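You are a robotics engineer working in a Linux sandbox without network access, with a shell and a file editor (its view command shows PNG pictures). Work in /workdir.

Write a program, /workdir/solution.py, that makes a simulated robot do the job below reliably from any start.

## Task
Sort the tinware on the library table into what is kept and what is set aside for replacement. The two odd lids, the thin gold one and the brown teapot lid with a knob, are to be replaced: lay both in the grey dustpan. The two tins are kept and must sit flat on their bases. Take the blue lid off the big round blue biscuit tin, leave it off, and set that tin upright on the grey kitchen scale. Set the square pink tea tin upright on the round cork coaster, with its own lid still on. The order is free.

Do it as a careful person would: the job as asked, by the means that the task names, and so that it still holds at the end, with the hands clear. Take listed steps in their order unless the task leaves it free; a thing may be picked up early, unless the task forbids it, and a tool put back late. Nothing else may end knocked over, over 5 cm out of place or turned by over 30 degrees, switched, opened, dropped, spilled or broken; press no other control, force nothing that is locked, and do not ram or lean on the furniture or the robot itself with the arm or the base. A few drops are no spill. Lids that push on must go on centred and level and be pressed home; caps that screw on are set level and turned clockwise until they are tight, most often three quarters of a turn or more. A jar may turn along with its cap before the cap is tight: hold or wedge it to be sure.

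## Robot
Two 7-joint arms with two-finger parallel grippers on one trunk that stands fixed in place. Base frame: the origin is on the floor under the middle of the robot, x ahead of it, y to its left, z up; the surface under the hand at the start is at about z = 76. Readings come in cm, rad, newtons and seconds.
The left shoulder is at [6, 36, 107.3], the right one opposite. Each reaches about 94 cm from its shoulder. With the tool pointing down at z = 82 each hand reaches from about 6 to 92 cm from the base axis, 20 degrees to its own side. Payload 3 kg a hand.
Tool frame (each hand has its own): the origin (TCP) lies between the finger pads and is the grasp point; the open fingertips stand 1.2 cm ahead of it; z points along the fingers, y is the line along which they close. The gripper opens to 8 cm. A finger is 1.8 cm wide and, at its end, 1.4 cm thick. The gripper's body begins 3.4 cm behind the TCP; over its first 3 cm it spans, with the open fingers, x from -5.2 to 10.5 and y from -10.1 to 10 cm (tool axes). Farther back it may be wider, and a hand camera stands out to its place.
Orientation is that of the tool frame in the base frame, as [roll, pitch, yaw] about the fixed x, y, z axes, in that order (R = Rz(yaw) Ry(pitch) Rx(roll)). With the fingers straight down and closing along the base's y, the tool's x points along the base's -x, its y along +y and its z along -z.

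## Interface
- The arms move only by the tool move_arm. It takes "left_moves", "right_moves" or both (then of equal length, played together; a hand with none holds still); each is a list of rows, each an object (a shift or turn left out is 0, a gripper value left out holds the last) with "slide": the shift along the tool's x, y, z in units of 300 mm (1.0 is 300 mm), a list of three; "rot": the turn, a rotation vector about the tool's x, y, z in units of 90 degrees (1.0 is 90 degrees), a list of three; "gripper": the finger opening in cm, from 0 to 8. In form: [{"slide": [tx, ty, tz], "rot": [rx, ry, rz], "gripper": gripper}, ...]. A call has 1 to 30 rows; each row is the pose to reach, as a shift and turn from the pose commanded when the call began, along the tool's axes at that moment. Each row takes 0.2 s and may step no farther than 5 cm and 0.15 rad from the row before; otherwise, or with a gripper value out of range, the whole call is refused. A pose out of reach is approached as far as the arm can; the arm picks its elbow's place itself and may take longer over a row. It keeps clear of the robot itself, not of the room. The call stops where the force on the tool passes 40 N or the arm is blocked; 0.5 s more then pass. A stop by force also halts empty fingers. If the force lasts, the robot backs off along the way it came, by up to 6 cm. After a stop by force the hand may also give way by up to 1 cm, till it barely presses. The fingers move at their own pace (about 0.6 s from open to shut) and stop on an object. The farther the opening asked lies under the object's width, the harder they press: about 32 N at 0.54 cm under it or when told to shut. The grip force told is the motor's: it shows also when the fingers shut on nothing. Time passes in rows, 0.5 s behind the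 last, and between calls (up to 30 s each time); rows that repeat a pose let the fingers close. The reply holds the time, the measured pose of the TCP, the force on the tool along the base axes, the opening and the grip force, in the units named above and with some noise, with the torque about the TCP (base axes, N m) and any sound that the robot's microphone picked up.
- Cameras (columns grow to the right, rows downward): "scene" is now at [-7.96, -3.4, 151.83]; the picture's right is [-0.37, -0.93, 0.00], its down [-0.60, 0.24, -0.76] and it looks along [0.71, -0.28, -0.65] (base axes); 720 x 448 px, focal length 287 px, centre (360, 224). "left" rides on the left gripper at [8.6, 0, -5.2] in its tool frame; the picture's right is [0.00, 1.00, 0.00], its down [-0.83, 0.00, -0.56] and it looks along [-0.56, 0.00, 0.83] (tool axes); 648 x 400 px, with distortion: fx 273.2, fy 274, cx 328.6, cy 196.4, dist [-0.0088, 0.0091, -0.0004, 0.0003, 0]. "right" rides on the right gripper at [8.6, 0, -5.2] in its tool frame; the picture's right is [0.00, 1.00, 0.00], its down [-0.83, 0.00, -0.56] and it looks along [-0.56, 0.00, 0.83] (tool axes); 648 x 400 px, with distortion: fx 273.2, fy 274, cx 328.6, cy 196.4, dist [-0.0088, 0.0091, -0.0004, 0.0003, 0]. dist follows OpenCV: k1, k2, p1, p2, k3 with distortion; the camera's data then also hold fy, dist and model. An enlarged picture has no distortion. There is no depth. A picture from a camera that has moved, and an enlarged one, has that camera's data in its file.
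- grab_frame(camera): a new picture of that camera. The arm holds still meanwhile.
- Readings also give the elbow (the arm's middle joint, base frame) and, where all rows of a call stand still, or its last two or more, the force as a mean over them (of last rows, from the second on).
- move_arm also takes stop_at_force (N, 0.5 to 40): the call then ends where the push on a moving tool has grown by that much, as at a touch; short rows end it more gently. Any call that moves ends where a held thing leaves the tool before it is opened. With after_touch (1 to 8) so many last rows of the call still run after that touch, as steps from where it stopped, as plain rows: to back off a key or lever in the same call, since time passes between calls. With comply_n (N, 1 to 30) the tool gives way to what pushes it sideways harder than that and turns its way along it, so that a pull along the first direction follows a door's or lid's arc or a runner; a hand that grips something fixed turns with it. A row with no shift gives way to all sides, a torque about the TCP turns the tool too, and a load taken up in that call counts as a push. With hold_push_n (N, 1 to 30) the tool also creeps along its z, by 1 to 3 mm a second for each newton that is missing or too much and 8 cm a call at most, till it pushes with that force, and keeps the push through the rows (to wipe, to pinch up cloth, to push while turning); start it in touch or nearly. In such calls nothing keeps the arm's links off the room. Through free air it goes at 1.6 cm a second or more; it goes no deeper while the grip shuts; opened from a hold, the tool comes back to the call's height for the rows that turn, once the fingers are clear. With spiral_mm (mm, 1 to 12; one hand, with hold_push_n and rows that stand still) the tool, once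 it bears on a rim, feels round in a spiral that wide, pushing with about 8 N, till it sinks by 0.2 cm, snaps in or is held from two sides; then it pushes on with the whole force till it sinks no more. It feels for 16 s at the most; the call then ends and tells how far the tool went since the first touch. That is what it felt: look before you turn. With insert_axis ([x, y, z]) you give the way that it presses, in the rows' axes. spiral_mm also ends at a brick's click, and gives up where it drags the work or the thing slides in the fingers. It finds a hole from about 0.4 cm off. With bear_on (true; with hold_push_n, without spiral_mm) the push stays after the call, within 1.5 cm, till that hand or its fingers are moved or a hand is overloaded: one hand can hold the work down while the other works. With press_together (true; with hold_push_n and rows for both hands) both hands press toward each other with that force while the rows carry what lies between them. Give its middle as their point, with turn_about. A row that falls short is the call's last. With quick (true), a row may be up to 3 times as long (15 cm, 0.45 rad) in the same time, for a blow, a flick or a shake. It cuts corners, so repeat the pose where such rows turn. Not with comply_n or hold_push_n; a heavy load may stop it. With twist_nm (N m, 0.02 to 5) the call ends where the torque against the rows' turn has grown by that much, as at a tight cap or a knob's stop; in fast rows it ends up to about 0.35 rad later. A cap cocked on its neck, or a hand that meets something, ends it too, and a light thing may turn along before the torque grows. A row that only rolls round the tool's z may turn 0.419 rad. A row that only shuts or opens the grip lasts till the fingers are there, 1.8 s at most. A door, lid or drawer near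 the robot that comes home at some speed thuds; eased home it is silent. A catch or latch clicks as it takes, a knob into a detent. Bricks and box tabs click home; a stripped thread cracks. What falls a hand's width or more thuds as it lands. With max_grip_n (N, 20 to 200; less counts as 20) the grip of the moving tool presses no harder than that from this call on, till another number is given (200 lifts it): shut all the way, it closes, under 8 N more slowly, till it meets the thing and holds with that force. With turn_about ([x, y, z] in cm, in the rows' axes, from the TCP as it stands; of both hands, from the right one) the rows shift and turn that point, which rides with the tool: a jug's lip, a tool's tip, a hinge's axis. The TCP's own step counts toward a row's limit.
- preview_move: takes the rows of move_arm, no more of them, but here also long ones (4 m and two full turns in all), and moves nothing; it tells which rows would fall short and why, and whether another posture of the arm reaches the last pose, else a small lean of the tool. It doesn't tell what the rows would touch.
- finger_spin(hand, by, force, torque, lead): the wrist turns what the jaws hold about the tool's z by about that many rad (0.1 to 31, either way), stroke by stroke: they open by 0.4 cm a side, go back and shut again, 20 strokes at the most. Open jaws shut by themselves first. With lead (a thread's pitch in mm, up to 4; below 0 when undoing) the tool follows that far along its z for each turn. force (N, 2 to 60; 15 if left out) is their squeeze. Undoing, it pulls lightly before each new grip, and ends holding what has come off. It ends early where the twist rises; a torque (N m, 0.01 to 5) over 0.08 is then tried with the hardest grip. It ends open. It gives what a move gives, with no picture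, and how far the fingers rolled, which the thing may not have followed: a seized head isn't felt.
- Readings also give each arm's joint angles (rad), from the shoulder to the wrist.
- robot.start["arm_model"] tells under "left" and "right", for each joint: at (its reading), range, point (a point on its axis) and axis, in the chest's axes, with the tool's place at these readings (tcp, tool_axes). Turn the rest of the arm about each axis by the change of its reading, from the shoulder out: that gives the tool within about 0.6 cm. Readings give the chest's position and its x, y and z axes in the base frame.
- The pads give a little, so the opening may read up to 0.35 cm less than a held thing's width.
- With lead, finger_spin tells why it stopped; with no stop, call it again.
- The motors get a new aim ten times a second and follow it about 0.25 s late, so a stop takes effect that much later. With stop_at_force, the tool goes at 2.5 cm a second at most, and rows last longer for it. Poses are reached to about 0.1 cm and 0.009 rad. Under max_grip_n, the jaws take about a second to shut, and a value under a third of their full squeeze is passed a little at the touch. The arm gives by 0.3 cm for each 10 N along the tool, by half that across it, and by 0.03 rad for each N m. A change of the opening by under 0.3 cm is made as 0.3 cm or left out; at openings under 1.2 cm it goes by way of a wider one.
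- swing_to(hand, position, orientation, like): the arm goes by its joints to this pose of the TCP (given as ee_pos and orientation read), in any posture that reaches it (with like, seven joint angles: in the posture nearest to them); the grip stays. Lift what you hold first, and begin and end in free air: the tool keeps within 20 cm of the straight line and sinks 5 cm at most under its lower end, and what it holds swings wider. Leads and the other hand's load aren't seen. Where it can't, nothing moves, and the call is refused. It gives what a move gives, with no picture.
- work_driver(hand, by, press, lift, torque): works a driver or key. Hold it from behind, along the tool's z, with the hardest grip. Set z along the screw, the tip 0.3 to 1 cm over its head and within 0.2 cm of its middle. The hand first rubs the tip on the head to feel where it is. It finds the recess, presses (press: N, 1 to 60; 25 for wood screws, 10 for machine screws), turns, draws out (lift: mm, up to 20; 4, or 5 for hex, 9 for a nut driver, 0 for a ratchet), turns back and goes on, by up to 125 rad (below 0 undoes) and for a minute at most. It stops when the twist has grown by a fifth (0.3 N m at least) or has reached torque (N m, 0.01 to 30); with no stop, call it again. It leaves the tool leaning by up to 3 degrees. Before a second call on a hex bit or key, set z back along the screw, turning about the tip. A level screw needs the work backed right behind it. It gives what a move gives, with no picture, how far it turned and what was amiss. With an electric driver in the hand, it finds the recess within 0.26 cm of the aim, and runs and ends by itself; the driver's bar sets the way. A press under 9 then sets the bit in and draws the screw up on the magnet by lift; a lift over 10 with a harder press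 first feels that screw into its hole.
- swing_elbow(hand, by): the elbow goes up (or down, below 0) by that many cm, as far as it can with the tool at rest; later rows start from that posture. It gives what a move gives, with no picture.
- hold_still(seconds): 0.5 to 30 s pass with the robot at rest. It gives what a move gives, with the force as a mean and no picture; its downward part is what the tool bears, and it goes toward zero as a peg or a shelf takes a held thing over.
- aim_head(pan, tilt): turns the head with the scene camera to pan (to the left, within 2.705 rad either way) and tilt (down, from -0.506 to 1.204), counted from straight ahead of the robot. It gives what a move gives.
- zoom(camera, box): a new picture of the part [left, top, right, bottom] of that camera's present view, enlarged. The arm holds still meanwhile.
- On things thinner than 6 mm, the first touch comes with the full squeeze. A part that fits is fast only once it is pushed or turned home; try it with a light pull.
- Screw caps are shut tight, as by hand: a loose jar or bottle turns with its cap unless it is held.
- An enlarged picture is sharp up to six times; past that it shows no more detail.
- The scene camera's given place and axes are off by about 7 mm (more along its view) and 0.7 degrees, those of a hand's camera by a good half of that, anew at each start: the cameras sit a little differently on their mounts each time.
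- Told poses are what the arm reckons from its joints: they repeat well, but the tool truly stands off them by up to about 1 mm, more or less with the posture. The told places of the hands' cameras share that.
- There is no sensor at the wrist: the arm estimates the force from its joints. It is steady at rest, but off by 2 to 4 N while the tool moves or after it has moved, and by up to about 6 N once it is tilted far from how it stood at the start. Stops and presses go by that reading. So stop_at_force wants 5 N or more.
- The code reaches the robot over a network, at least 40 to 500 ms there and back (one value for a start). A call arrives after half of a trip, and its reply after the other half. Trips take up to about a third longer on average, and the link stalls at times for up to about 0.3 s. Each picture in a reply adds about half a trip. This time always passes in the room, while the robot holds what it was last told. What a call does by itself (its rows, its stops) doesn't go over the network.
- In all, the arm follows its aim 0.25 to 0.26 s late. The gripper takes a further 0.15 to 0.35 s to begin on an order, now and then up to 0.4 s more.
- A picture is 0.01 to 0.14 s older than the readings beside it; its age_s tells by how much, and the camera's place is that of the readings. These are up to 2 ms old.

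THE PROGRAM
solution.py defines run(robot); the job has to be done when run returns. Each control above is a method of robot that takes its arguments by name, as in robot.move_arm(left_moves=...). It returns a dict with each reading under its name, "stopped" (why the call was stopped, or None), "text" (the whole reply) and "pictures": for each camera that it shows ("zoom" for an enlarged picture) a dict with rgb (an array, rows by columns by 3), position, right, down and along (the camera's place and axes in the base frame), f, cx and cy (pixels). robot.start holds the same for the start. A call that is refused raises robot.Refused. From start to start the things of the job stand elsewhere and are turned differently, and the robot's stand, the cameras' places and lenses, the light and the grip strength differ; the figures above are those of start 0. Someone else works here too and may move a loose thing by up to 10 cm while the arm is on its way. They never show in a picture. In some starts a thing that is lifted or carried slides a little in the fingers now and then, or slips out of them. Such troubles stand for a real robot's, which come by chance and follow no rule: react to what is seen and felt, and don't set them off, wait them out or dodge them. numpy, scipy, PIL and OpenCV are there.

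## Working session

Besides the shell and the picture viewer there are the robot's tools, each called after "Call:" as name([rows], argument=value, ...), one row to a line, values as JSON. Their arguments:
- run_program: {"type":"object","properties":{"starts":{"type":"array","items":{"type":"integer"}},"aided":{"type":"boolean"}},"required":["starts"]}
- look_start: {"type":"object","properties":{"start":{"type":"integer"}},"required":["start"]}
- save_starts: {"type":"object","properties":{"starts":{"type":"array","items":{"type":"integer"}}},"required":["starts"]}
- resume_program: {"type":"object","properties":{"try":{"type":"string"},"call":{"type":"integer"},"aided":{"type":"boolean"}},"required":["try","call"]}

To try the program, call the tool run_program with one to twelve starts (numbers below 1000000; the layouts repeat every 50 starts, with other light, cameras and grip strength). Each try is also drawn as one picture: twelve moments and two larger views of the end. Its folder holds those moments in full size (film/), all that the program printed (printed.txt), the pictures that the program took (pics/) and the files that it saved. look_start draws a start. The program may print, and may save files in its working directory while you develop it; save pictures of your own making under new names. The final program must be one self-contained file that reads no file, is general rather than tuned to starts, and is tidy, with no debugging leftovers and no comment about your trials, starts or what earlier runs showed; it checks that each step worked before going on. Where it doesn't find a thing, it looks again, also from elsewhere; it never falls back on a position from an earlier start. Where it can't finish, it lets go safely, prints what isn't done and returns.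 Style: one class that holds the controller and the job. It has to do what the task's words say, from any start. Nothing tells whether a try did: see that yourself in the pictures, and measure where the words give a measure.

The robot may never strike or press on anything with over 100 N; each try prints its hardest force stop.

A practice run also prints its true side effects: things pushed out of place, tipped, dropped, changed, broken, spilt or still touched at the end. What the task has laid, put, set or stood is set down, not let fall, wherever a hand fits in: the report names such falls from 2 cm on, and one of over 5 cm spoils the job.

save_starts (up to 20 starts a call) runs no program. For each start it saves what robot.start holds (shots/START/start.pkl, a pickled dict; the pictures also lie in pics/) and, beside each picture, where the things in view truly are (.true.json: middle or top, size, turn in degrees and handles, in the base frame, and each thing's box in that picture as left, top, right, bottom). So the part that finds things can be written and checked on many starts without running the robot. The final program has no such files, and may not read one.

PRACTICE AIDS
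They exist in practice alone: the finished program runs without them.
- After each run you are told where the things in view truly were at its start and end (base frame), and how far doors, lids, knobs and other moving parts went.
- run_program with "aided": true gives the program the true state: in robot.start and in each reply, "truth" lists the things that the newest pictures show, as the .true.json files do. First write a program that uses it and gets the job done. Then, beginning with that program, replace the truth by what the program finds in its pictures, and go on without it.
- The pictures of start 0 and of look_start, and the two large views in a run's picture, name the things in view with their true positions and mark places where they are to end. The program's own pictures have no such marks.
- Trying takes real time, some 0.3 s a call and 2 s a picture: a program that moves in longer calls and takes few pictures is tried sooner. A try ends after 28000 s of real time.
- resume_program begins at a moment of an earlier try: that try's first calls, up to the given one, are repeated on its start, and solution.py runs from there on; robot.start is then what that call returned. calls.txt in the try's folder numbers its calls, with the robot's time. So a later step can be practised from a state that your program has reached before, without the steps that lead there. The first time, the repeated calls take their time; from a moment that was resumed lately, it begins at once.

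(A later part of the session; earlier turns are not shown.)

Call:
run_program(starts=[152,153,154,157,159,160,164,167], aided=true)

```text
start 152: the program ran to its end; ended at 938 s after 516 calls; force stops 0; side effects: biscuit tin was let fall 4 cm into its place; picture: runs/027_start152/film.png
truly, at the start (base frame, cm): wax tin lid middle [50.2, 9.0, 85.2], turned -90.0 degrees; dustpan top [42.0, -37.0, 76.5], turned -90.0 degrees; teapot lid middle [68.9, -19.7, 78.0], turned 111.0 degrees; biscuit tin middle [57.0, 10.0, 80.2], turned -90.0 degrees; kitchen scale pan top [89.8, -1.0, 77.8], turned -90.0 degrees; tea tin middle [36.5, 7.3, 81.6], turned -162.0 degrees; coaster middle [65.1, -7.2, 76.3], turned -179.0 degrees; lid middle [57.0, 10.0, 84.8], turned -90.0 degrees; dustpan middle [42.0, -33.2, 79.2], turned -90.0 degrees; mug middle [69.0, -36.0, 80.7], turned -70.0 degrees; lid middle [36.5, 7.3, 86.7], turned -162.0 degrees; teaspoon middle [59.0, -47.0, 76.7], turned -85.0 degrees; middle table drawer middle [46.1, -10.0, 65.3], slid to 0.0 (shut 0.0, open 28.1); milk jug middle [85.0, -21.0, 81.0], turned 90.0 degrees; kettle switch middle [81.7, -38.1, 79.8], turned to 0.0 degrees (shut 0.0, open 14.0); mug middle [74.0, -50.0, 80.7], turned -120.0 degrees
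truly, at the end (base frame, cm): wax tin lid middle [46.7, -37.3, 76.8], turned -78.0 degrees; dustpan top [42.0, -37.0, 76.5], turned -90.0 degrees; teapot lid middle [35.6, -40.4, 78.4], turned -167.0 degrees; biscuit tin middle [72.4, 5.2, 81.5], turned -57.0 degrees; tea tin middle [64.4, -8.2, 82.2], turned -164.0 degrees; coaster middle [65.1, -7.3, 76.3], turned -179.0 degrees; dustpan middle [42.0, -33.2, 79.2], turned -90.0 degrees; teaspoon middle [59.0, -47.0, 76.7], turned -85.0 degrees; book middle [66.0, -68.0, 77.5], turned -179.0 degrees; book middle [67.0, 56.0, 77.5], turned 38.0 degrees; lid middle [51.0, 34.0, 77.7], turned -90.0 degrees
truly, parts that move: middle table drawer slides from 0 (shut) to 281 (open) mm: 0 at the start, 0 to 0 on the way, 0 at the end; kettle switch turns from 0 (shut) to 14 (open) degrees: 0 at the start, 0 to 0 on the way, 0 at the end; kitchen scale tare button slides from 0 (shut) to 2 (open) mm: -0 at the start, -0 to -0 on the way, -0 at the end; right table drawer slides from 0 (shut) to 281 (open) mm: 0 at the start, 0 to 0 on the way, 0 at the end; kettle lid turns from 0 (shut) to 82 (open) degrees: -0 at the start, -0 to -0 on the way, -0 at the end; left table drawer slides from 0 (shut) to 281 (open) mm: 0 at the start, 0 to 0 on the way, 0 at the end; desk lamp switch slides from 0 (shut) to 2 (open) mm: -0 at the start, -0 to -0 on the way, -0 at the end
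Not done: the biscuit tin is not in its place on the scale

start 153: the program ran to its end; ended at 608 s after 331 calls; force stops 1, the hardest at 40 N; side effects: wax lid was dropped, not set down; wax tin lid was let fall 5 cm into its place; picture: runs/027_start153/film.png
truly, at the start (base frame, cm): wax tin lid middle [45.2, 14.0, 85.2], turned -90.0 degrees; dustpan top [38.0, -36.9, 76.5], turned -91.0 degrees; teapot lid middle [56.5, -14.2, 78.0], turned -4.0 degrees; biscuit tin middle [52.0, 15.0, 80.2], turned -90.0 degrees; kitchen scale pan top [84.8, 4.0, 77.8], turned -90.0 degrees; tea tin middle [34.9, -4.9, 81.6], turned 6.0 degrees; coaster middle [59.8, -2.2, 76.3], turned 85.0 degrees; lid middle [52.0, 15.0, 84.8], turned -90.0 degrees; lid middle [34.9, -4.9, 86.7], turned 6.0 degrees; mug middle [64.0, -31.0, 80.7], turned -70.0 degrees; dustpan middle [38.1, -33.1, 79.2], turned -91.0 degrees; teaspoon middle [54.0, -42.0, 76.7], turned -85.0 degrees; kettle lid middle [87.4, -30.6, 97.5], turned to -0.0 degrees (shut 0.0, open 82.0); mug middle [69.0, -45.0, 80.7], turned -120.0 degrees; kettle switch middle [76.7, -33.1, 79.8], turned to 0.0 degrees (shut 0.0, open 14.0); milk jug middle [80.0, -16.0, 81.0], turned 90.0 degrees
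truly, at the end (base frame, cm): wax tin lid middle [47.3, -23.4, 76.4], turned -118.0 degrees; dustpan top [38.0, -36.9, 76.5], turned -91.0 degrees; teapot lid middle [42.8, -37.6, 78.4], turned -45.0 degrees; biscuit tin middle [85.1, 4.7, 82.0], turned -84.0 degrees; tea tin middle [59.6, -2.3, 82.2], turned 15.0 degrees; coaster middle [59.8, -2.2, 76.3], turned 85.0 degrees; book middle [61.0, -63.0, 77.5], turned -179.0 degrees; book middle [62.0, 61.0, 77.5], turned 38.0 degrees; lid middle [46.1, 38.9, 77.7], turned -89.0 degrees; teaspoon middle [54.0, -42.0, 76.7], turned -85.0 degrees; dustpan middle [38.1, -33.1, 79.2], turned -91.0 degrees; water jug middle [63.0, -84.0, 86.5], turned 70.0 degrees
truly, parts that move: kettle lid turns from 0 (shut) to 82 (open) degrees: -0 at the start, -0 to -0 on the way, -0 at the end; kettle switch turns from 0 (shut) to 14 (open) degrees: 0 at the start, 0 to 0 on the way, 0 at the end; right table drawer slides from 0 (shut) to 281 (open) mm: 0 at the start, 0 to 0 on the way, 0 at the end; kitchen scale tare button slides from 0 (shut) to 2 (open) mm: -0 at the start, -0 to -0 on the way, -0 at the end; middle table drawer slides from 0 (shut) to 281 (open) mm: 0 at the start, 0 to 0 on the way, 0 at the end; left table drawer slides from 0 (shut) to 281 (open) mm: 0 at the start, 0 to 0 on the way, 0 at the end; desk lamp switch slides from 0 (shut) to 2 (open) mm: -0 at the start, -0 to -0 on the way, -0 at the end
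Not done: the gold lid is not in its place on the dustpan

start 154: the program ran to its end; ended at 1096 s after 488 calls; force stops 0; side effects: teapot lid was let fall 2 cm into its place; picture: runs/027_start154/film.png
truly, at the start (base frame, cm): wax tin lid middle [50.2, 19.0, 85.2], turned -90.0 degrees; dustpan top [42.0, -27.0, 76.5], turned -90.0 degrees; teapot lid middle [66.6, -12.5, 78.0], turned 109.0 degrees; biscuit tin middle [57.0, 20.0, 80.2], turned -90.0 degrees; kitchen scale pan top [89.8, 9.0, 77.8], turned -90.0 degrees; tea tin middle [42.4, 4.4, 81.6], turned -89.0 degrees; coaster middle [65.5, 1.5, 76.3], turned 9.0 degrees; lid middle [57.0, 20.0, 84.8], turned -90.0 degrees; mug middle [69.0, -26.0, 80.7], turned -70.0 degrees; lid middle [42.4, 4.4, 86.7], turned -89.0 degrees; kettle lid middle [92.4, -25.6, 97.5], turned to -0.0 degrees (shut 0.0, open 82.0); dustpan middle [42.0, -23.2, 79.2], turned -90.0 degrees; kettle switch middle [81.7, -28.1, 79.8], turned to 0.0 degrees (shut 0.0, open 14.0); milk jug middle [85.0, -11.0, 81.0], turned 90.0 degrees; teaspoon middle [59.0, -37.0, 76.7], turned -85.0 degrees; mug middle [74.0, -40.0, 80.7], turned -120.0 degrees
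truly, at the end (base frame, cm): wax tin lid middle [37.1, -27.3, 76.8], turned 24.0 degrees; dustpan top [42.1, -26.9, 76.5], turned -90.0 degrees; teapot lid middle [60.9, -23.3, 78.0], turned 155.0 degrees; biscuit tin middle [89.9, 9.3, 82.0], turned -90.0 degrees; tea tin middle [65.5, 1.4, 82.2], turned -90.0 degrees; coaster middle [65.5, 1.5, 76.3], turned 9.0 degrees; lid middle [50.9, 44.0, 77.7], turned -89.0 degrees; water jug middle [68.0, -79.0, 86.5], turned 70.0 degrees; book middle [66.0, -58.0, 77.5], turned -179.0 degrees; book middle [67.0, 66.0, 77.5], turned 38.0 degrees
truly, parts that move: kettle lid turns from 0 (shut) to 82 (open) degrees: -0 at the start, -0 to -0 on the way, -0 at the end; kettle switch turns from 0 (shut) to 14 (open) degrees: 0 at the start, 0 to 0 on the way, 0 at the end; kitchen scale tare button slides from 0 (shut) to 2 (open) mm: -0 at the start, -0 to -0 on the way, -0 at the end; middle table drawer slides from 0 (shut) to 281 (open) mm: 0 at the start, 0 to 0 on the way, 0 at the end; right table drawer slides from 0 (shut) to 281 (open) mm: 0 at the start, 0 to 0 on the way, 0 at the end; left table drawer slides from 0 (shut) to 281 (open) mm: 0 at the start, 0 to 0 on the way, 0 at the end
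Not done: the teapot lid is not in its place on the dustpan

start 157: the program ran to its end; ended at 915 s after 437 calls; force stops 3, the hardest at 40 N; side effects: none; picture: runs/027_start157/film.png
truly, at the start (base frame, cm): wax tin lid middle [50.2, 9.0, 85.2], turned -90.0 degrees; dustpan top [42.0, -40.6, 76.5], turned -86.0 degrees; teapot lid middle [64.5, -20.8, 78.0], turned -175.0 degrees; biscuit tin middle [57.0, 10.0, 80.2], turned -90.0 degrees; kitchen scale pan top [89.8, -1.0, 77.8], turned -90.0 degrees; tea tin middle [38.3, -3.4, 81.6], turned -128.0 degrees; coaster middle [67.0, -9.0, 76.3], turned -90.0 degrees; lid middle [57.0, 10.0, 84.8], turned -90.0 degrees; mug middle [69.0, -36.0, 80.7], turned -70.0 degrees; dustpan middle [41.7, -36.8, 79.2], turned -86.0 degrees; teaspoon middle [59.0, -47.0, 76.7], turned -85.0 degrees; mug middle [74.0, -50.0, 80.7], turned -120.0 degrees; kettle lid middle [92.4, -35.6, 97.5], turned to -0.0 degrees (shut 0.0, open 82.0); kettle switch middle [81.7, -38.1, 79.8], turned to 0.0 degrees (shut 0.0, open 14.0); kitchen scale tare button middle [79.4, -6.5, 77.9], slid to -0.0 (shut 0.0, open 0.2); lid middle [38.3, -3.4, 86.7], turned -128.0 degrees
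truly, at the end (base frame, cm): wax tin lid middle [48.7, -44.8, 76.8], turned -91.0 degrees; dustpan top [42.0, -41.7, 76.5], turned -89.0 degrees; teapot lid middle [37.1, -42.3, 78.4], turned -134.0 degrees; biscuit tin middle [88.1, 0.4, 82.0], turned -120.0 degrees; kitchen scale pan top [89.8, -1.0, 77.8], turned -90.0 degrees; tea tin middle [67.0, -9.2, 82.2], turned -135.0 degrees; coaster middle [67.0, -9.0, 76.3], turned -90.0 degrees; dustpan middle [41.9, -37.9, 79.2], turned -89.0 degrees; teaspoon middle [59.0, -47.0, 76.7], turned -85.0 degrees; book middle [66.0, -68.0, 77.5], turned -179.0 degrees; book middle [67.0, 56.0, 77.5], turned 38.0 degrees
truly, parts that move: kettle lid turns from 0 (shut) to 82 (open) degrees: -0 at the start, -0 to -0 on the way, -0 at the end; kettle switch turns from 0 (shut) to 14 (open) degrees: 0 at the start, 0 to 0 on the way, 0 at the end; kitchen scale tare button slides from 0 (shut) to 2 (open) mm: -0 at the start, -0 to -0 on the way, -0 at the end; middle table drawer slides from 0 (shut) to 281 (open) mm: 0 at the start, 0 to 0 on the way, 0 at the end; left table drawer slides from 0 (shut) to 281 (open) mm: 0 at the start, 0 to 0 on the way, 0 at the end; right table drawer slides from 0 (shut) to 281 (open) mm: 0 at the start, 0 to 0 on the way, 0 at the end; desk lamp switch slides from 0 (shut) to 2 (open) mm: -0 at the start, -0 to -0 on the way, -0 at the end
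The tinware is sorted.

start 159: the program ran to its end; ended at 849 s after 368 calls; force stops 0; side effects: none; picture: runs/027_start159/film.png
truly, at the start (base frame, cm): wax tin lid middle [45.2, 14.0, 85.2], turned -90.0 degrees; dustpan top [37.0, -32.0, 76.5], turned -90.0 degrees; teapot lid middle [58.0, -17.0, 78.0], turned -90.0 degrees; biscuit tin middle [52.0, 15.0, 80.2], turned -90.0 degrees; kitchen scale pan top [84.8, 4.0, 77.8], turned -90.0 degrees; tea tin middle [45.2, -3.0, 81.6], turned 24.0 degrees; coaster middle [59.2, -6.1, 76.3], turned 180.0 degrees; lid middle [52.0, 15.0, 84.8], turned -90.0 degrees; lid middle [45.2, -3.0, 86.7], turned 24.0 degrees; mug middle [64.0, -31.0, 80.7], turned -70.0 degrees; dustpan middle [37.0, -28.2, 79.2], turned -90.0 degrees; teaspoon middle [54.0, -42.0, 76.7], turned -85.0 degrees; mug middle [69.0, -45.0, 80.7], turned -120.0 degrees; kettle lid middle [87.4, -30.6, 97.5], turned to -0.0 degrees (shut 0.0, open 82.0); kettle switch middle [76.7, -33.1, 79.8], turned to 0.0 degrees (shut 0.0, open 14.0); kitchen scale tare button middle [74.4, -1.5, 77.9], slid to -0.0 (shut 0.0, open 0.2)
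truly, at the end (base frame, cm): wax tin lid middle [42.9, -35.7, 76.8], turned -122.0 degrees; dustpan top [36.4, -32.2, 76.5], turned -89.0 degrees; teapot lid middle [30.7, -33.4, 78.4], turned 45.0 degrees; biscuit tin middle [85.2, 4.4, 82.0], turned -83.0 degrees; tea tin middle [59.2, -6.2, 82.2], turned 30.0 degrees; coaster middle [59.2, -6.1, 76.3], turned 180.0 degrees; book middle [61.0, -63.0, 77.5], turned -179.0 degrees; book middle [62.0, 61.0, 77.5], turned 38.0 degrees; lid middle [46.0, 39.0, 77.7], turned -87.0 degrees; teaspoon middle [54.0, -42.0, 76.7], turned -85.0 degrees; water jug middle [63.0, -84.0, 86.5], turned 70.0 degrees; dustpan middle [36.4, -28.4, 79.2], turned -89.0 degrees; right table drawer middle [41.1, -58.3, 65.3], slid to 0.0 (shut 0.0, open 28.1)
truly, parts that move: kettle lid turns from 0 (shut) to 82 (open) degrees: -0 at the start, -0 to -0 on the way, -0 at the end; kettle switch turns from 0 (shut) to 14 (open) degrees: 0 at the start, 0 to 0 on the way, 0 at the end; kitchen scale tare button slides from 0 (shut) to 2 (open) mm: -0 at the start, -0 to -0 on the way, -0 at the end; right table drawer slides from 0 (shut) to 281 (open) mm: 0 at the start, 0 to 0 on the way, 0 at the end; middle table drawer slides from 0 (shut) to 281 (open) mm: 0 at the start, 0 to 0 on the way, 0 at the end; left table drawer slides from 0 (shut) to 281 (open) mm: 0 at the start, 0 to 0 on the way, 0 at the end
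The tinware is sorted.

start 160: the program ran to its end; ended at 666 s after 332 calls; force stops 0; side effects: none; picture: runs/027_start160/film.png
truly, at the start (base frame, cm): wax tin lid middle [45.2, 14.0, 85.2], turned -90.0 degrees; dustpan top [37.0, -32.0, 76.5], turned -90.0 degrees; teapot lid middle [55.5, -17.9, 78.0], turned -9.0 degrees; biscuit tin middle [52.0, 15.0, 80.2], turned -90.0 degrees; kitchen scale pan top [84.8, 4.0, 77.8], turned -90.0 degrees; tea tin middle [28.9, -3.1, 81.6], turned 118.0 degrees; coaster middle [60.2, -5.2, 76.3], turned 82.0 degrees; lid middle [52.0, 15.0, 84.8], turned -90.0 degrees; mug middle [64.0, -31.0, 80.7], turned -70.0 degrees; dustpan middle [37.0, -28.2, 79.2], turned -90.0 degrees; teaspoon middle [54.0, -42.0, 76.7], turned -85.0 degrees; kettle lid middle [87.4, -30.6, 97.5], turned to -0.0 degrees (shut 0.0, open 82.0); lid middle [28.9, -3.1, 86.7], turned 118.0 degrees; mug middle [69.0, -45.0, 80.7], turned -120.0 degrees; kettle switch middle [76.7, -33.1, 79.8], turned to 0.0 degrees (shut 0.0, open 14.0); milk jug middle [80.0, -16.0, 81.0], turned 90.0 degrees
truly, at the end (base frame, cm): wax tin lid middle [41.4, -32.5, 76.8], turned -143.0 degrees; dustpan top [36.5, -32.2, 76.5], turned -89.0 degrees; teapot lid middle [31.6, -32.5, 78.4], turned -8.0 degrees; biscuit tin middle [84.8, 4.4, 82.0], turned -94.0 degrees; tea tin middle [60.1, -5.1, 82.2], turned 120.0 degrees; coaster middle [60.2, -5.2, 76.3], turned 82.0 degrees; book middle [61.0, -63.0, 77.5], turned -179.0 degrees; book middle [62.0, 61.0, 77.5], turned 38.0 degrees; lid middle [46.0, 39.0, 77.7], turned -84.0 degrees; teaspoon middle [54.0, -42.0, 76.7], turned -85.0 degrees; water jug middle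 [63.0, -84.0, 86.5], turned 70.0 degrees; dustpan middle [36.5, -28.4, 79.2], turned -89.0 degrees; right table drawer middle [41.1, -58.3, 65.3], slid to 0.0 (shut 0.0, open 28.1)
truly, parts that move: kettle lid turns from 0 (shut) to 82 (open) degrees: -0 at the start, -0 to -0 on the way, -0 at the end; kettle switch turns from 0 (shut) to 14 (open) degrees: 0 at the start, 0 to 0 on the way, 0 at the end; right table drawer slides from 0 (shut) to 281 (open) mm: 0 at the start, 0 to 0 on the way, 0 at the end; kitchen scale tare button slides from 0 (shut) to 2 (open) mm: -0 at the start, -0 to -0 on the way, -0 at the end; middle table drawer slides from 0 (shut) to 281 (open) mm: 0 at the start, 0 to 0 on the way, 0 at the end; left table drawer slides from 0 (shut) to 281 (open) mm: 0 at the start, 0 to 0 on the way, 0 at the end
The tinware is sorted.

start 164: the program ran to its end; ended at 751 s after 364 calls; force stops 0; side effects: coaster was pushed out of place; picture: runs/027_start164/film.png
truly, at the start (base frame, cm): wax tin lid middle [45.2, 9.0, 85.2], turned -90.0 degrees; dustpan top [37.0, -37.0, 76.5], turned -90.0 degrees; teapot lid middle [64.7, -21.9, 78.0], turned 95.0 degrees; biscuit tin middle [52.0, 10.0, 80.2], turned -90.0 degrees; kitchen scale pan top [84.8, -1.0, 77.8], turned -90.0 degrees; tea tin middle [34.4, -4.4, 81.6], turned -107.0 degrees; coaster middle [57.0, -9.0, 76.3], turned 76.0 degrees; lid middle [52.0, 10.0, 84.8], turned -90.0 degrees; mug middle [64.0, -36.0, 80.7], turned -70.0 degrees; kettle lid middle [87.4, -35.6, 97.5], turned to -0.0 degrees (shut 0.0, open 82.0); lid middle [34.4, -4.4, 86.7], turned -107.0 degrees; milk jug middle [80.0, -21.0, 81.0], turned 90.0 degrees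; kettle switch middle [76.7, -38.1, 79.8], turned to 0.0 degrees (shut 0.0, open 14.0); mug middle [69.0, -50.0, 80.7], turned -120.0 degrees; kettle middle [86.6, -38.3, 87.4], turned -105.0 degrees; teaspoon middle [54.0, -47.0, 76.7], turned -85.0 degrees
truly, at the end (base frame, cm): wax tin lid middle [30.2, -40.6, 76.8], turned -116.0 degrees; dustpan top [36.8, -37.9, 76.5], turned -88.0 degrees; teapot lid middle [41.8, -38.3, 78.4], turned 150.0 degrees; biscuit tin middle [83.7, 0.5, 82.0], turned -76.0 degrees; tea tin middle [51.9, -17.7, 82.2], turned -106.0 degrees; coaster middle [51.9, -17.8, 76.3], turned 74.0 degrees; teaspoon middle [54.0, -47.0, 76.7], turned -85.0 degrees; book middle [61.0, -68.0, 77.5], turned -179.0 degrees; dustpan middle [36.7, -34.1, 79.2], turned -88.0 degrees; book middle [62.0, 56.0, 77.5], turned 38.0 degrees; lid middle [45.9, 33.9, 77.7], turned -90.0 degrees; right table drawer middle [41.1, -63.3, 65.3], slid to 0.0 (shut 0.0, open 28.1); water jug middle [63.0, -89.0, 86.5], turned 70.0 degrees; felt dauber middle [68.0, 72.0, 78.9], turned -90.0 degrees
truly, parts that move: kettle lid turns from 0 (shut) to 82 (open) degrees: -0 at the start, -0 to -0 on the way, -0 at the end; kettle switch turns from 0 (shut) to 14 (open) degrees: 0 at the start, 0 to 0 on the way, 0 at the end; kitchen scale tare button slides from 0 (shut) to 2 (open) mm: -0 at the start, -0 to -0 on the way, -0 at the end; right table drawer slides from 0 (shut) to 281 (open) mm: 0 at the start, 0 to 0 on the way, 0 at the end; middle table drawer slides from 0 (shut) to 281 (open) mm: 0 at the start, 0 to 0 on the way, 0 at the end; left table drawer slides from 0 (shut) to 281 (open) mm: 0 at the start, 0 to 0 on the way, 0 at the end
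The tinware is sorted.

start 167: the program ran to its end; ended at 781 s after 386 calls; force stops 0; side effects: none; picture: runs/027_start167/film.png
truly, at the start (base frame, cm): wax tin lid middle [50.2, 9.0, 85.2], turned -90.0 degrees; dustpan top [42.0, -37.0, 76.5], turned -90.0 degrees; teapot lid middle [67.9, -20.9, 78.0], turned 17.0 degrees; biscuit tin middle [57.0, 10.0, 80.2], turned -90.0 degrees; kitchen scale pan top [89.8, -1.0, 77.8], turned -90.0 degrees; tea tin middle [49.5, -9.6, 81.6], turned -179.0 degrees; coaster middle [67.0, -9.0, 76.3], turned -90.0 degrees; lid middle [57.0, 10.0, 84.8], turned -90.0 degrees; mug middle [69.0, -36.0, 80.7], turned -70.0 degrees; lid middle [49.5, -9.6, 86.7], turned -179.0 degrees; dustpan middle [42.0, -33.2, 79.2], turned -90.0 degrees; teaspoon middle [59.0, -47.0, 76.7], turned -85.0 degrees; mug middle [74.0, -50.0, 80.7], turned -120.0 degrees; kettle switch middle [81.7, -38.1, 79.8], turned to 0.0 degrees (shut 0.0, open 14.0); kettle lid middle [92.4, -35.6, 97.5], turned to -0.0 degrees (shut 0.0, open 82.0); milk jug middle [85.0, -21.0, 81.0], turned 90.0 degrees
truly, at the end (base frame, cm): wax tin lid middle [36.0, -40.5, 76.8], turned -60.0 degrees; dustpan top [42.6, -36.9, 76.5], turned -90.0 degrees; teapot lid middle [47.5, -37.4, 78.4], turned 15.0 degrees; biscuit tin middle [88.6, 0.7, 82.0], turned -68.0 degrees; tea tin middle [67.0, -9.1, 82.2], turned 180.0 degrees; coaster middle [67.0, -9.0, 76.3], turned -90.0 degrees; teaspoon middle [59.0, -47.0, 76.7], turned -85.0 degrees; dustpan middle [42.6, -33.1, 79.2], turned -90.0 degrees; book middle [66.0, -68.0, 77.5], turned -179.0 degrees; book middle [67.0, 56.0, 77.5], turned 38.0 degrees; lid middle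 [50.9, 34.1, 77.7], turned -89.0 degrees
truly, parts that move: kettle switch turns from 0 (shut) to 14 (open) degrees: 0 at the start, 0 to 0 on the way, 0 at the end; kettle lid turns from 0 (shut) to 82 (open) degrees: -0 at the start, -0 to -0 on the way, -0 at the end; middle table drawer slides from 0 (shut) to 281 (open) mm: 0 at the start, 0 to 0 on the way, 0 at the end; kitchen scale tare button slides from 0 (shut) to 2 (open) mm: -0 at the start, -0 to -0 on the way, -0 at the end; left table drawer slides from 0 (shut) to 281 (open) mm: 0 at the start, 0 to 0 on the way, 0 at the end; right table drawer slides from 0 (shut) to 281 (open) mm: 0 at the start, 0 to 0 on the way, 0 at the end
The tinware is sorted.
```

```bash
cd /workdir && python3 dev/sum.py 027 > /tmp/s.txt; awk '/^== /{p=($2~/152|153|154/)} p' /tmp/s.txt | cut -c1-215
```

```text
== 027_start152
   INJECT drop at [52.34, -33.14, 84.4, 0.26, 0.0] call 39
   in_hand False w 0.0 f 26.1 [-0.1, -4.35, 2.0] ([0.08, -0.09, 1.64],)  call 39
   FIND gold lid scene True 0.84 ([3.64, -1.64, -4.45],) call 44 survey
   FIND gold lid right False -0.00 ([3.64, -1.64, -4.45],) call 51 survey
   FIND gold lid LEAN 4s [1.0, 2.0] right True 0.85 ([0.08, -0.0, -0.39],) call 51 survey
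   INJECT drop at [51.33, -24.36, 86.2, -1.18, 0.4] call 89
   in_hand False w 0.0 f 26.2 [0.0, 0.0, 3.8]   call 89
   FIND teapot lid LEAN 7s [0.0, 0.0] right True 0.40 ([0.02, 0.11, 0.0],) call 101 survey
   INJECT drop at [53.16, 25.38, 89.9, -0.26, 0.0] call 118
   in_hand False w 0.0 f 26.7 [0.0, 0.0, 3.2]   call 118
   FIND blue lid scene False 0.07 ([-0.11, 0.6, 1.0], 'tilt', 28.0) call 123 survey
   FIND blue lid left False 0.18 ([-0.11, 0.6, 1.0], 'tilt', 28.0) call 130 survey
   FIND blue lid LEAN 14s [-27.0, -6.0] left True 0.89 ([0.29, -0.78, 5.68], 'tilt', 28.0) call 130 survey
   flat w 2.02 33.9
   lay_flat done call 142
   FIND blue lid LEAN 12s [0.0, 0.0] left True 0.94 ([0.13, -0.0, 0.0],) call 152 survey
   INJECT drop at [66.37, 12.36, 88.66, 0.79, -0.0] call 198
   in_hand False w 0.0 f 25.3 [1.0, 9.42, 6.3] ([0.57, -0.13, 6.75], 'tilt', 7.0)  call 198
   approach True ([0.59, -0.04, 1.33], 'tilt', 7.0) shows 0.89 0.83 0.71 call 213
   in_hand True w 0.47 f 34.1 [0.5, -9.46, 6.0] ([0.1, 0.06, 0.95], 'tilt', 3.0) shows 0.54 call 216
   in_hand True w 0.47 f 33.8 [0.6, -9.45, 5.9] ([0.13, 0.09, 1.01], 'tilt', 3.0) shows 0.53 call 218
   in_hand True w 0.47 f 34.7 [0.5, -9.46, 5.9] ([0.03, 0.05, 0.96], 'tilt', 3.0) shows 0.55 call 220
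   in_hand True w 0.47 f 34.3 [0.5, -9.46, 5.9] ([0.06, 0.04, 0.98], 'tilt', 3.0) shows 0.54 call 222
   STOP left at [75.49, 6.39, 89.17, -2.09, 0.0] to [76.76, 5.83, 89.12, -2.09, 0.0] short call 223 held biscuit tin
   in_hand True w 0.47 f 33.9 [0.6, -9.45, 5.9] ([0.09, 0.12, 0.97], 'tilt', 3.0) shows 0.55 call 224
   in_hand True w 0.47 f 34.6 [0.5, -9.46, 5.9] ([0.04, 0.09, 0.93], 'tilt', 3.0) shows 0.56 call 228
   in_hand True w 0.47 f 33.8 [0.7, -9.44, 5.9] ([0.23, 0.23, 1.03], 'tilt', 3.0) shows 0.55 call 230
   approach True ([1.22, 0.54, 1.08], 'tilt', 8.0) shows 0.70 0.77 0.31 call 250
   STOP left at [75.19, 5.89, 87.65, 1.04, -0.0] to [76.62, 5.3, 87.7, 1.05, 0.0] short call 260 held biscuit tin
   approach True ([0.59, -0.04, 1.88], 'tilt', 8.0) shows 0.88 0.84 0.72 call 330
   in_hand False w 0.58 f 33.9 [-0.2, 9.47, 8.3] ([0.79, -0.21, 1.04], 'tilt', 10.0) shows 0.56 call 333
   in_hand False w 0.58 f 33.9 [-0.2, 9.47, 8.3] ([0.79, -0.21, 1.04], 'tilt', 10.0) shows 0.55 call 334
   approach True ([0.39, -0.01, 1.51], 'tilt', 7.0) shows 0.87 0.84 0.70 call 351
   in_hand True w 0.29 f 34.3 [1.0, -9.42, 5.9] ([0.18, 0.13, 1.11], 'tilt', 3.0) shows 0.52 call 354
   in_hand True w 0.29 f 33.8 [0.9, -9.43, 5.9] ([0.16, 0.08, 1.12], 'tilt', 3.0) shows 0.53 call 356
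   in_hand True w 0.29 f 33.7 [0.9, -9.43, 5.9] ([0.17, 0.08, 1.15], 'tilt', 3.0) shows 0.53 call 358
   in_hand True w 0.29 f 34.2 [1.0, -9.42, 5.9] ([0.21, 0.12, 1.12], 'tilt', 3.0) shows 0.53 call 360
   STOP left at [75.17, 6.15, 87.62, -2.09, 0.0] to [76.65, 5.52, 87.7, -2.09, 0.0] short call 361 held biscuit tin
   in_hand True w 0.29 f 33.7 [1.0, -9.42, 5.9] ([0.22, 0.21, 1.12], 'tilt', 3.0) shows 0.52 call 362
   in_hand True w 0.29 f 33.6 [1.1, -9.41, 5.9] ([0.26, 0.28, 1.05], 'tilt', 3.0) shows 0.53 call 364
   in_hand True w 0.29 f 34.1 [0.9, -9.43, 5.9] ([0.17, 0.11, 1.07], 'tilt', 3.0) shows 0.53 call 366
   in_hand True w 0.29 f 34.1 [0.9, -9.43, 5.9] ([0.18, 0.11, 1.05], 'tilt', 3.0) shows 0.54 call 368
   in_hand True w 0.29 f 33.5 [1.0, -9.42, 5.9] ([0.17, 0.19, 1.03], 'tilt', 3.0) shows 0.53 call 370
   in_hand True w 0.29 f 34.0 [1.1, -9.41, 5.9] ([0.26, 0.28, 1.09], 'tilt', 3.0) shows 0.54 call 372
   FIND coaster scene False 0.09 ([-0.03, -0.14, 0.0],) call 381 survey
   approach True ([0.6, -0.02, 1.52], 'tilt', 7.0) shows 0.86 0.79 0.65 call 391
   STOP left at [76.32, 7.33, 87.76, -1.96, 0.01] to [77.43, 6.57, 87.85, -2.0, 0.0] short call 403 held biscuit tin
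   FIND coaster scene False 0.10 ([-0.03, -0.14, 0.0],) call 420 survey
   approach True ([0.6, 0.02, 1.61], 'tilt', 7.0) shows 0.89 0.84 0.78 call 430
   in_hand True w 0.47 f 33.6 [-1.9, 9.28, 7.2] ([0.49, -0.17, 1.55], 'tilt', 9.0) shows 0.65 call 433
   in_hand True w 0.47 f 34.0 [-1.9, 9.28, 7.3] ([0.59, -0.12, 1.3], 'tilt', 9.0) shows 0.67 call 435
   in_hand True w 0.43 f 33.9 [-1.7, 9.32, 7.1] ([0.5, 0.01, 1.44], 'tilt', 9.0) shows 0.68 call 437
   in_hand True w 0.43 f 33.5 [-1.9, 9.28, 7.1] ([0.51, 0.25, 1.31], 'tilt', 8.0) shows 0.67 call 439
   STOP left at [77.28, 8.72, 89.8, 0.54, 0.01] to [77.83, 7.19, 89.88, 0.7, 0.0] short call 440 held biscuit tin
   in_hand True w 0.43 f 34.0 [-1.8, 9.3, 7.2] ([0.42, 0.28, 1.2], 'tilt', 8.0) shows 0.67 call 441
   in_hand True w 0.43 f 33.9 [-1.8, 9.3, 7.4] ([0.48, 0.22, 1.23], 'tilt', 9.0) shows 0.67 call 443
   in_hand True w 0.43 f 34.3 [-1.8, 9.3, 7.3] ([0.47, 0.06, 1.37], 'tilt', 9.0) shows 0.67 call 445
   in_hand True w 0.43 f 34.2 [-2.0, 9.26, 7.5] ([0.69, 0.12, 1.02], 'tilt', 9.0) shows 0.66 call 447
   in_hand True w 0.43 f 33.8 [-1.9, 9.28, 7.4] ([0.64, -0.05, 1.09], 'tilt', 9.0) shows 0.66 call 449
   in_hand True w 0.43 f 34.8 [-1.8, 9.3, 7.3] ([0.43, -0.19, 1.19], 'tilt', 9.0) shows 0.68 call 451
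   FIND coaster scene False 0.11 ([-0.03, -0.04, 0.0],) call 459 survey
   approach True ([0.88, 0.68, 1.41], 'tilt', 8.0) shows 0.65 0.79 0.49 call 469
   STOP left at [75.41, 6.4, 90.13, 1.04, -0.0] to [76.93, 5.99, 90.15, 1.05, 0.0] short call 479 held biscuit tin
   FIND coaster scene False 0.13 ([-0.03, -0.04, 0.0],) call 496 survey
   FIND coaster scene False 0.13 ([-0.03, -0.04, 0.0],) call 516 survey
   END gold [0.3, 4.7] z76.3 teapot [3.4, -6.4] z76.4 blue [-35.8, -2.3] z76.0 biscuit [-17.4, 6.2] z75.4 t8 tea [0.7, 0.9] z76.6 tealid [0.0, 0.0, 9.8]
   plans gold:r1 gold:r1 teapot:r5 teapot:r15 blue:l0 teapot:r16 blue:l0 teapot:r16 blue:l0 teapot:r16 biscuit:l61 teapot:r16 biscuit:l61 teapot:r16 biscuit:l61 teapot:r16 tea:r0 teapot:r16 biscuit:l61 teapot:r15 bi
== 027_start153
   INJECT drop at [46.32, -29.27, 84.1, -0.0, 0.0] call 39
   in_hand False w 0.0 f 34.6 [0.1, -4.35, 1.7] ([-0.82, -1.54, 6.36],)  call 39
   FIND gold lid LEAN 4s [0.0, 0.0] right True 0.84 ([-0.05, -0.05, 0.0],) call 51 survey
   INJECT drop at [47.42, -29.79, 85.99, -0.52, 0.0] call 66
   FIND teapot lid LEAN 4s [0.0, 0.0] right True 0.49 ([0.0, -0.1, 0.0],) call 83 survey
   INJECT drop at [60.07, 28.02, 89.9, 0.0, -0.0] call 121
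   in_hand False w 0.0 f 34.9 [0.0, 0.0, 3.2]   call 121
   FIND blue lid scene False 0.08 ([0.64, 0.8, 1.8], 'tilt', 29.0) call 126 survey
   FIND blue lid left False 0.15 ([0.64, 0.8, 1.8], 'tilt', 29.0) call 133 survey
   FIND blue lid LEAN 15s [-24.0, 15.0] left True 0.90 ([-0.38, -0.65, 6.82], 'tilt', 29.0) call 133 survey
   flat w 1.97 44.9
   lay_flat done call 145
   STOP left at [64.7, 38.58, 102.52, -0.65, 0.07] to [70.65, 35.86, 102.0, -0.0, 0.4] row 6 the force on the tool passed its limit at 40 N (the readings are from after the stop) call 151 survey
   STOP left at [61.99, 31.88, 101.61, 0.99, -0.05] to [61.94, 31.67, 102.0, 1.0, 0.0] short call 153 survey
   FIND blue lid LEAN 13s [0.0, 0.0] left True 0.94 ([-0.05, -0.0, 0.0],) call 155 survey
   INJECT drop at [61.9, 10.96, 88.89, -1.83, 0.0] call 210
   in_hand False w 0.0 f 31.0 [0.5, -9.46, 5.9] ([1.23, 0.02, 7.01], 'tilt', 10.0)  call 210
   approach False ([0.05, 1.1, 0.2], 'tilt', 10.0) shows 0.50 0.45 0.24 call 228
   approach True ([0.61, -0.02, 2.01], 'tilt', 10.0) shows 0.90 0.83 0.74 call 244
   in_hand True w 0.48 f 44.8 [0.0, 9.47, 6.2] ([-0.05, -0.18, 0.92], 'tilt', 2.0) shows 0.74 call 247
   in_hand True w 0.48 f 44.7 [0.0, 9.47, 6.2] ([-0.06, -0.14, 1.03], 'tilt', 2.0) shows 0.72 call 249
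   in_hand True w 0.48 f 45.2 [0.0, 9.47, 6.2] ([-0.0, -0.19, 0.98], 'tilt', 2.0) shows 0.70 call 253
   in_hand True w 0.48 f 44.8 [0.0, 9.47, 6.2] ([-0.01, -0.23, 1.01], 'tilt', 2.0) shows 0.72 call 255
   in_hand True w 0.48 f 45.2 [0.0, 9.47, 6.2] ([-0.13, -0.21, 1.02], 'tilt', 2.0) shows 0.70 call 257
   STOP right at [37.48, -61.53, 110.21, -0.31, -0.01] to [38.0, -62.0, 110.0, -0.3, 0.0] short call 264 survey
   END gold [-13.7, 9.1] z76.0 teapot [0.6, 4.8] z76.3 blue [-38.1, -35.2] z76.0 biscuit [0.3, 0.7] z77.8 tea [-0.1, 0.2] z76.6 tealid [0.0, 0.0, 9.8]
   plans gold:r1 gold:r101 teapot:r1 gold:r101 teapot:r1 gold:l115 blue:l0 gold:l115 blue:l4 gold:l115 blue:l1 gold:l115 biscuit:l3 gold:l115 biscuit:l3 gold:l115 biscuit:r5 plan gold lid None tea:r0 plan gold lid N
== 027_start154
   INJECT drop at [50.5, -24.38, 84.49, 0.26, -0.0] call 39
   in_hand False w 0.0 f 26.4 [-0.1, -4.35, 2.1] ([0.12, 2.39, 6.41], 'tilt', 32.0)  call 39
   FIND gold lid scene False 0.03 ([0.12, 2.39, 0.45], 'tilt', 32.0) call 44 survey
   FIND gold lid LEAN 10s [33.0, 0.0] right True 0.89 ([-0.01, 0.32, 2.58], 'tilt', 32.0) call 51 survey
   flat w 0.0 33.9
   lay_flat done call 63
   FIND gold lid LEAN 10s [0.0, 0.0] right True 0.92 ([-0.08, 0.0, 0.05],) call 73 survey
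   INJECT drop at [54.53, -23.06, 86.21, -0.3, -0.4] call 88
   in_hand False w 0.0 f 26.6 [0.0, 0.0, 3.8]   call 88
   FIND teapot lid scene False 0.02 ([-2.29, 0.1, 1.5], 'tilt', 63.0) call 93 survey
   FIND teapot lid right False 0.00 ([-2.29, 0.1, 1.5], 'tilt', 63.0) call 100 survey
   FIND teapot lid LEAN 4s [2.0, 54.0] right True 0.52 ([-1.63, 0.21, 4.0], 'tilt', 63.0) call 100 survey
   STOP right at [61.4, -23.41, 80.84, 0.0, -0.4] to [63.23, -23.32, 81.05, 0.0, -0.4] short call 108 flat teapot lid
   flat w 1.91 34.6
   lay_flat done call 110
   FIND teapot lid scene False 0.10 ([1.97, 0.1, 1.4], 'tilt', 42.0) call 113 survey
   FIND teapot lid right False 0.10 ([1.97, 0.1, 1.4], 'tilt', 42.0) call 120 survey
   FIND teapot lid LEAN 6s [2.0, 42.0] right True 0.74 ([-1.36, 0.02, 3.61], 'tilt', 42.0) call 120 survey
   INJECT drop at [53.15, 35.42, 89.9, -0.26, -0.0] call 138
   in_hand False w 0.0 f 26.1 [0.0, 0.0, 3.2]   call 138
   FIND blue lid scene False 0.04 ([-0.24, 0.98, 1.0], 'tilt', 29.0) call 143 survey
   FIND teapot lid scene False 0.15 ([-1.36, 0.02, 3.61], 'tilt', 42.0) call 143 survey
   FIND blue lid left False 0.14 ([-0.24, 0.98, 1.0], 'tilt', 29.0) call 151 survey
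   FIND blue lid LEAN 9s [-27.0, -7.0] left True 0.90 ([0.19, -0.75, 5.86], 'tilt', 29.0) call 151 survey
   FIND teapot lid right True 0.70 ([-1.36, -0.02, 3.61], 'tilt', 42.0) call 158 survey
   FIND teapot lid LEAN 8s [2.0, 42.0] right True 0.70 ([-1.36, -0.02, 3.61], 'tilt', 42.0) call 158 survey
   flat w 1.96 34.0
   lay_flat done call 171
   FIND teapot lid scene False 0.15 ([-1.36, -0.02, 3.61], 'tilt', 42.0) call 175 survey
   FIND blue lid LEAN 8s [0.0, 0.0] left True 0.94 ([-0.04, -0.07, 0.0],) call 183 survey
   FIND teapot lid right True 0.71 ([-1.36, -0.03, 3.61], 'tilt', 42.0) call 190 survey
   FIND teapot lid LEAN 10s [2.0, 42.0] right True 0.71 ([-1.36, -0.03, 3.61], 'tilt', 42.0) call 190 survey
   FIND teapot lid scene False 0.15 ([-1.36, -0.03, 3.61], 'tilt', 42.0) call 213 survey
   FIND teapot lid right True 0.70 ([-1.35, 0.01, 3.61], 'tilt', 42.0) call 220 survey
   FIND teapot lid LEAN 5s [2.0, 42.0] right True 0.70 ([-1.35, 0.01, 3.61], 'tilt', 42.0) call 220 survey
   INJECT drop at [61.96, 24.63, 87.99, 1.05, 0.0] call 243
   in_hand False w 0.0 f 26.2 [0.8, 9.44, 6.2] ([0.45, -0.32, 5.98], 'tilt', 6.0)  call 243
   FIND teapot lid scene False 0.15 ([-1.35, 0.01, 3.61], 'tilt', 42.0) call 248 survey
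   FIND teapot lid right True 0.69 ([-1.35, -0.01, 3.61], 'tilt', 42.0) call 255 survey
   FIND teapot lid LEAN 5s [2.0, 42.0] right True 0.69 ([-1.35, -0.01, 3.61], 'tilt', 42.0) call 255 survey
   approach True ([0.45, -0.08, 1.15], 'tilt', 6.0) shows 0.88 0.83 0.64 call 266
   FIND teapot lid scene False 0.15 ([-1.35, -0.01, 3.61], 'tilt', 42.0) call 291 survey
   FIND teapot lid right True 0.71 ([-1.36, -0.01, 3.61], 'tilt', 42.0) call 298 survey
   FIND teapot lid LEAN 4s [2.0, 42.0] right True 0.71 ([-1.36, -0.01, 3.61], 'tilt', 42.0) call 298 survey
   FIND teapot lid scene False 0.15 ([-1.36, -0.01, 3.61], 'tilt', 42.0) call 338 survey
   FIND teapot lid right True 0.70 ([-1.37, -0.05, 3.61], 'tilt', 42.0) call 345 survey
   FIND teapot lid LEAN 5s [2.0, 42.0] right True 0.70 ([-1.37, -0.04, 3.61], 'tilt', 42.0) call 345 survey
   FIND teapot lid scene False 0.15 ([-1.37, -0.04, 3.61], 'tilt', 42.0) call 371 survey
   FIND teapot lid right True 0.71 ([-1.34, 0.02, 3.61], 'tilt', 42.0) call 378 survey
   FIND teapot lid LEAN 4s [2.0, 42.0] right True 0.71 ([-1.35, 0.02, 3.61], 'tilt', 42.0) call 378 survey
   flat w 1.89 34.0
   lay_flat done call 387
   FIND teapot lid LEAN 4s [0.0, 0.0] right True 0.55 ([0.11, -0.02, 0.0],) call 398 survey
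   STOP right at [60.94, -23.27, 80.93, -0.0, -0.01] to [60.87, -23.29, 79.6, 0.0, 0.0] row 14 the force on the tool changed by as much as was asked call 406 approach teapot lid
   approach False ([-0.03, 0.01, 0.0],) shows 0.54 0.66 call 406
   FIND teapot lid LEAN 4s [0.0, 0.0] right True 0.54 ([-0.09, -0.04, 0.0],) call 416 survey
   STOP right at [60.88, -23.34, 80.98, -0.0, 0.01] to [60.87, -23.28, 79.6, 0.0, 0.0] row 13 the force on the tool changed by as much as was asked call 424 approach teapot lid
   approach False ([-0.03, 0.02, 0.0],) shows 0.54 0.69 call 424
   FIND teapot lid LEAN 5s [0.0, 0.0] right True 0.54 ([-0.01, -0.04, 0.0],) call 434 survey
   STOP right at [60.85, -23.26, 80.94, 0.0, -0.0] to [60.89, -23.28, 79.6, 0.0, 0.0] row 13 the force on the tool changed by as much as was asked call 442 approach teapot lid
   approach False ([-0.01, 0.02, 0.0],) shows 0.55 0.67 call 442
   FIND teapot lid LEAN 4s [0.0, 0.0] right True 0.55 ([-0.01, -0.03, 0.0],) call 452 survey
   STOP right at [60.92, -23.32, 80.93, -0.0, -0.01] to [60.89, -23.27, 79.6, 0.0, 0.0] row 14 the force on the tool changed by as much as was asked call 460 approach teapot lid
   approach False ([-0.01, 0.03, 0.0],) shows 0.54 0.67 call 460
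   FIND teapot lid LEAN 4s [0.0, 0.0] right True 0.55 ([0.02, -0.03, 0.0],) call 470 survey
   STOP right at [60.94, -23.28, 80.96, -0.0, 0.0] to [60.88, -23.23, 79.6, 0.0, 0.0] row 14 the force on the tool changed by as much as was asked call 478 approach teapot lid
   approach False ([-0.02, 0.07, 0.0],) shows 0.54 0.66 call 478
   FIND teapot lid LEAN 4s [0.0, 0.0] right True 0.54 ([-0.08, -0.03, 0.0],) call 488 survey
   END gold [0.4, -5.0] z76.3 teapot [-3.6, 18.8] z76.0 blue [-34.7, -39.0] z76.0 biscuit [0.1, 0.3] z77.8 tea [-0.0, -0.1] z76.6 tealid [0.0, 0.0, 9.8]
   plans gold:r1 gold:r3 gold:r15 teapot:l6 gold:l236 teapot:r30 gold:l189 teapot:r1925 blue:l0 gold:l189 teapot:l2930 blue:l-0 gold:l189 teapot:l2930 blue:l0 gold:l189 teapot:r2971 biscuit:l5 gold:l189 teapot:r1925
```

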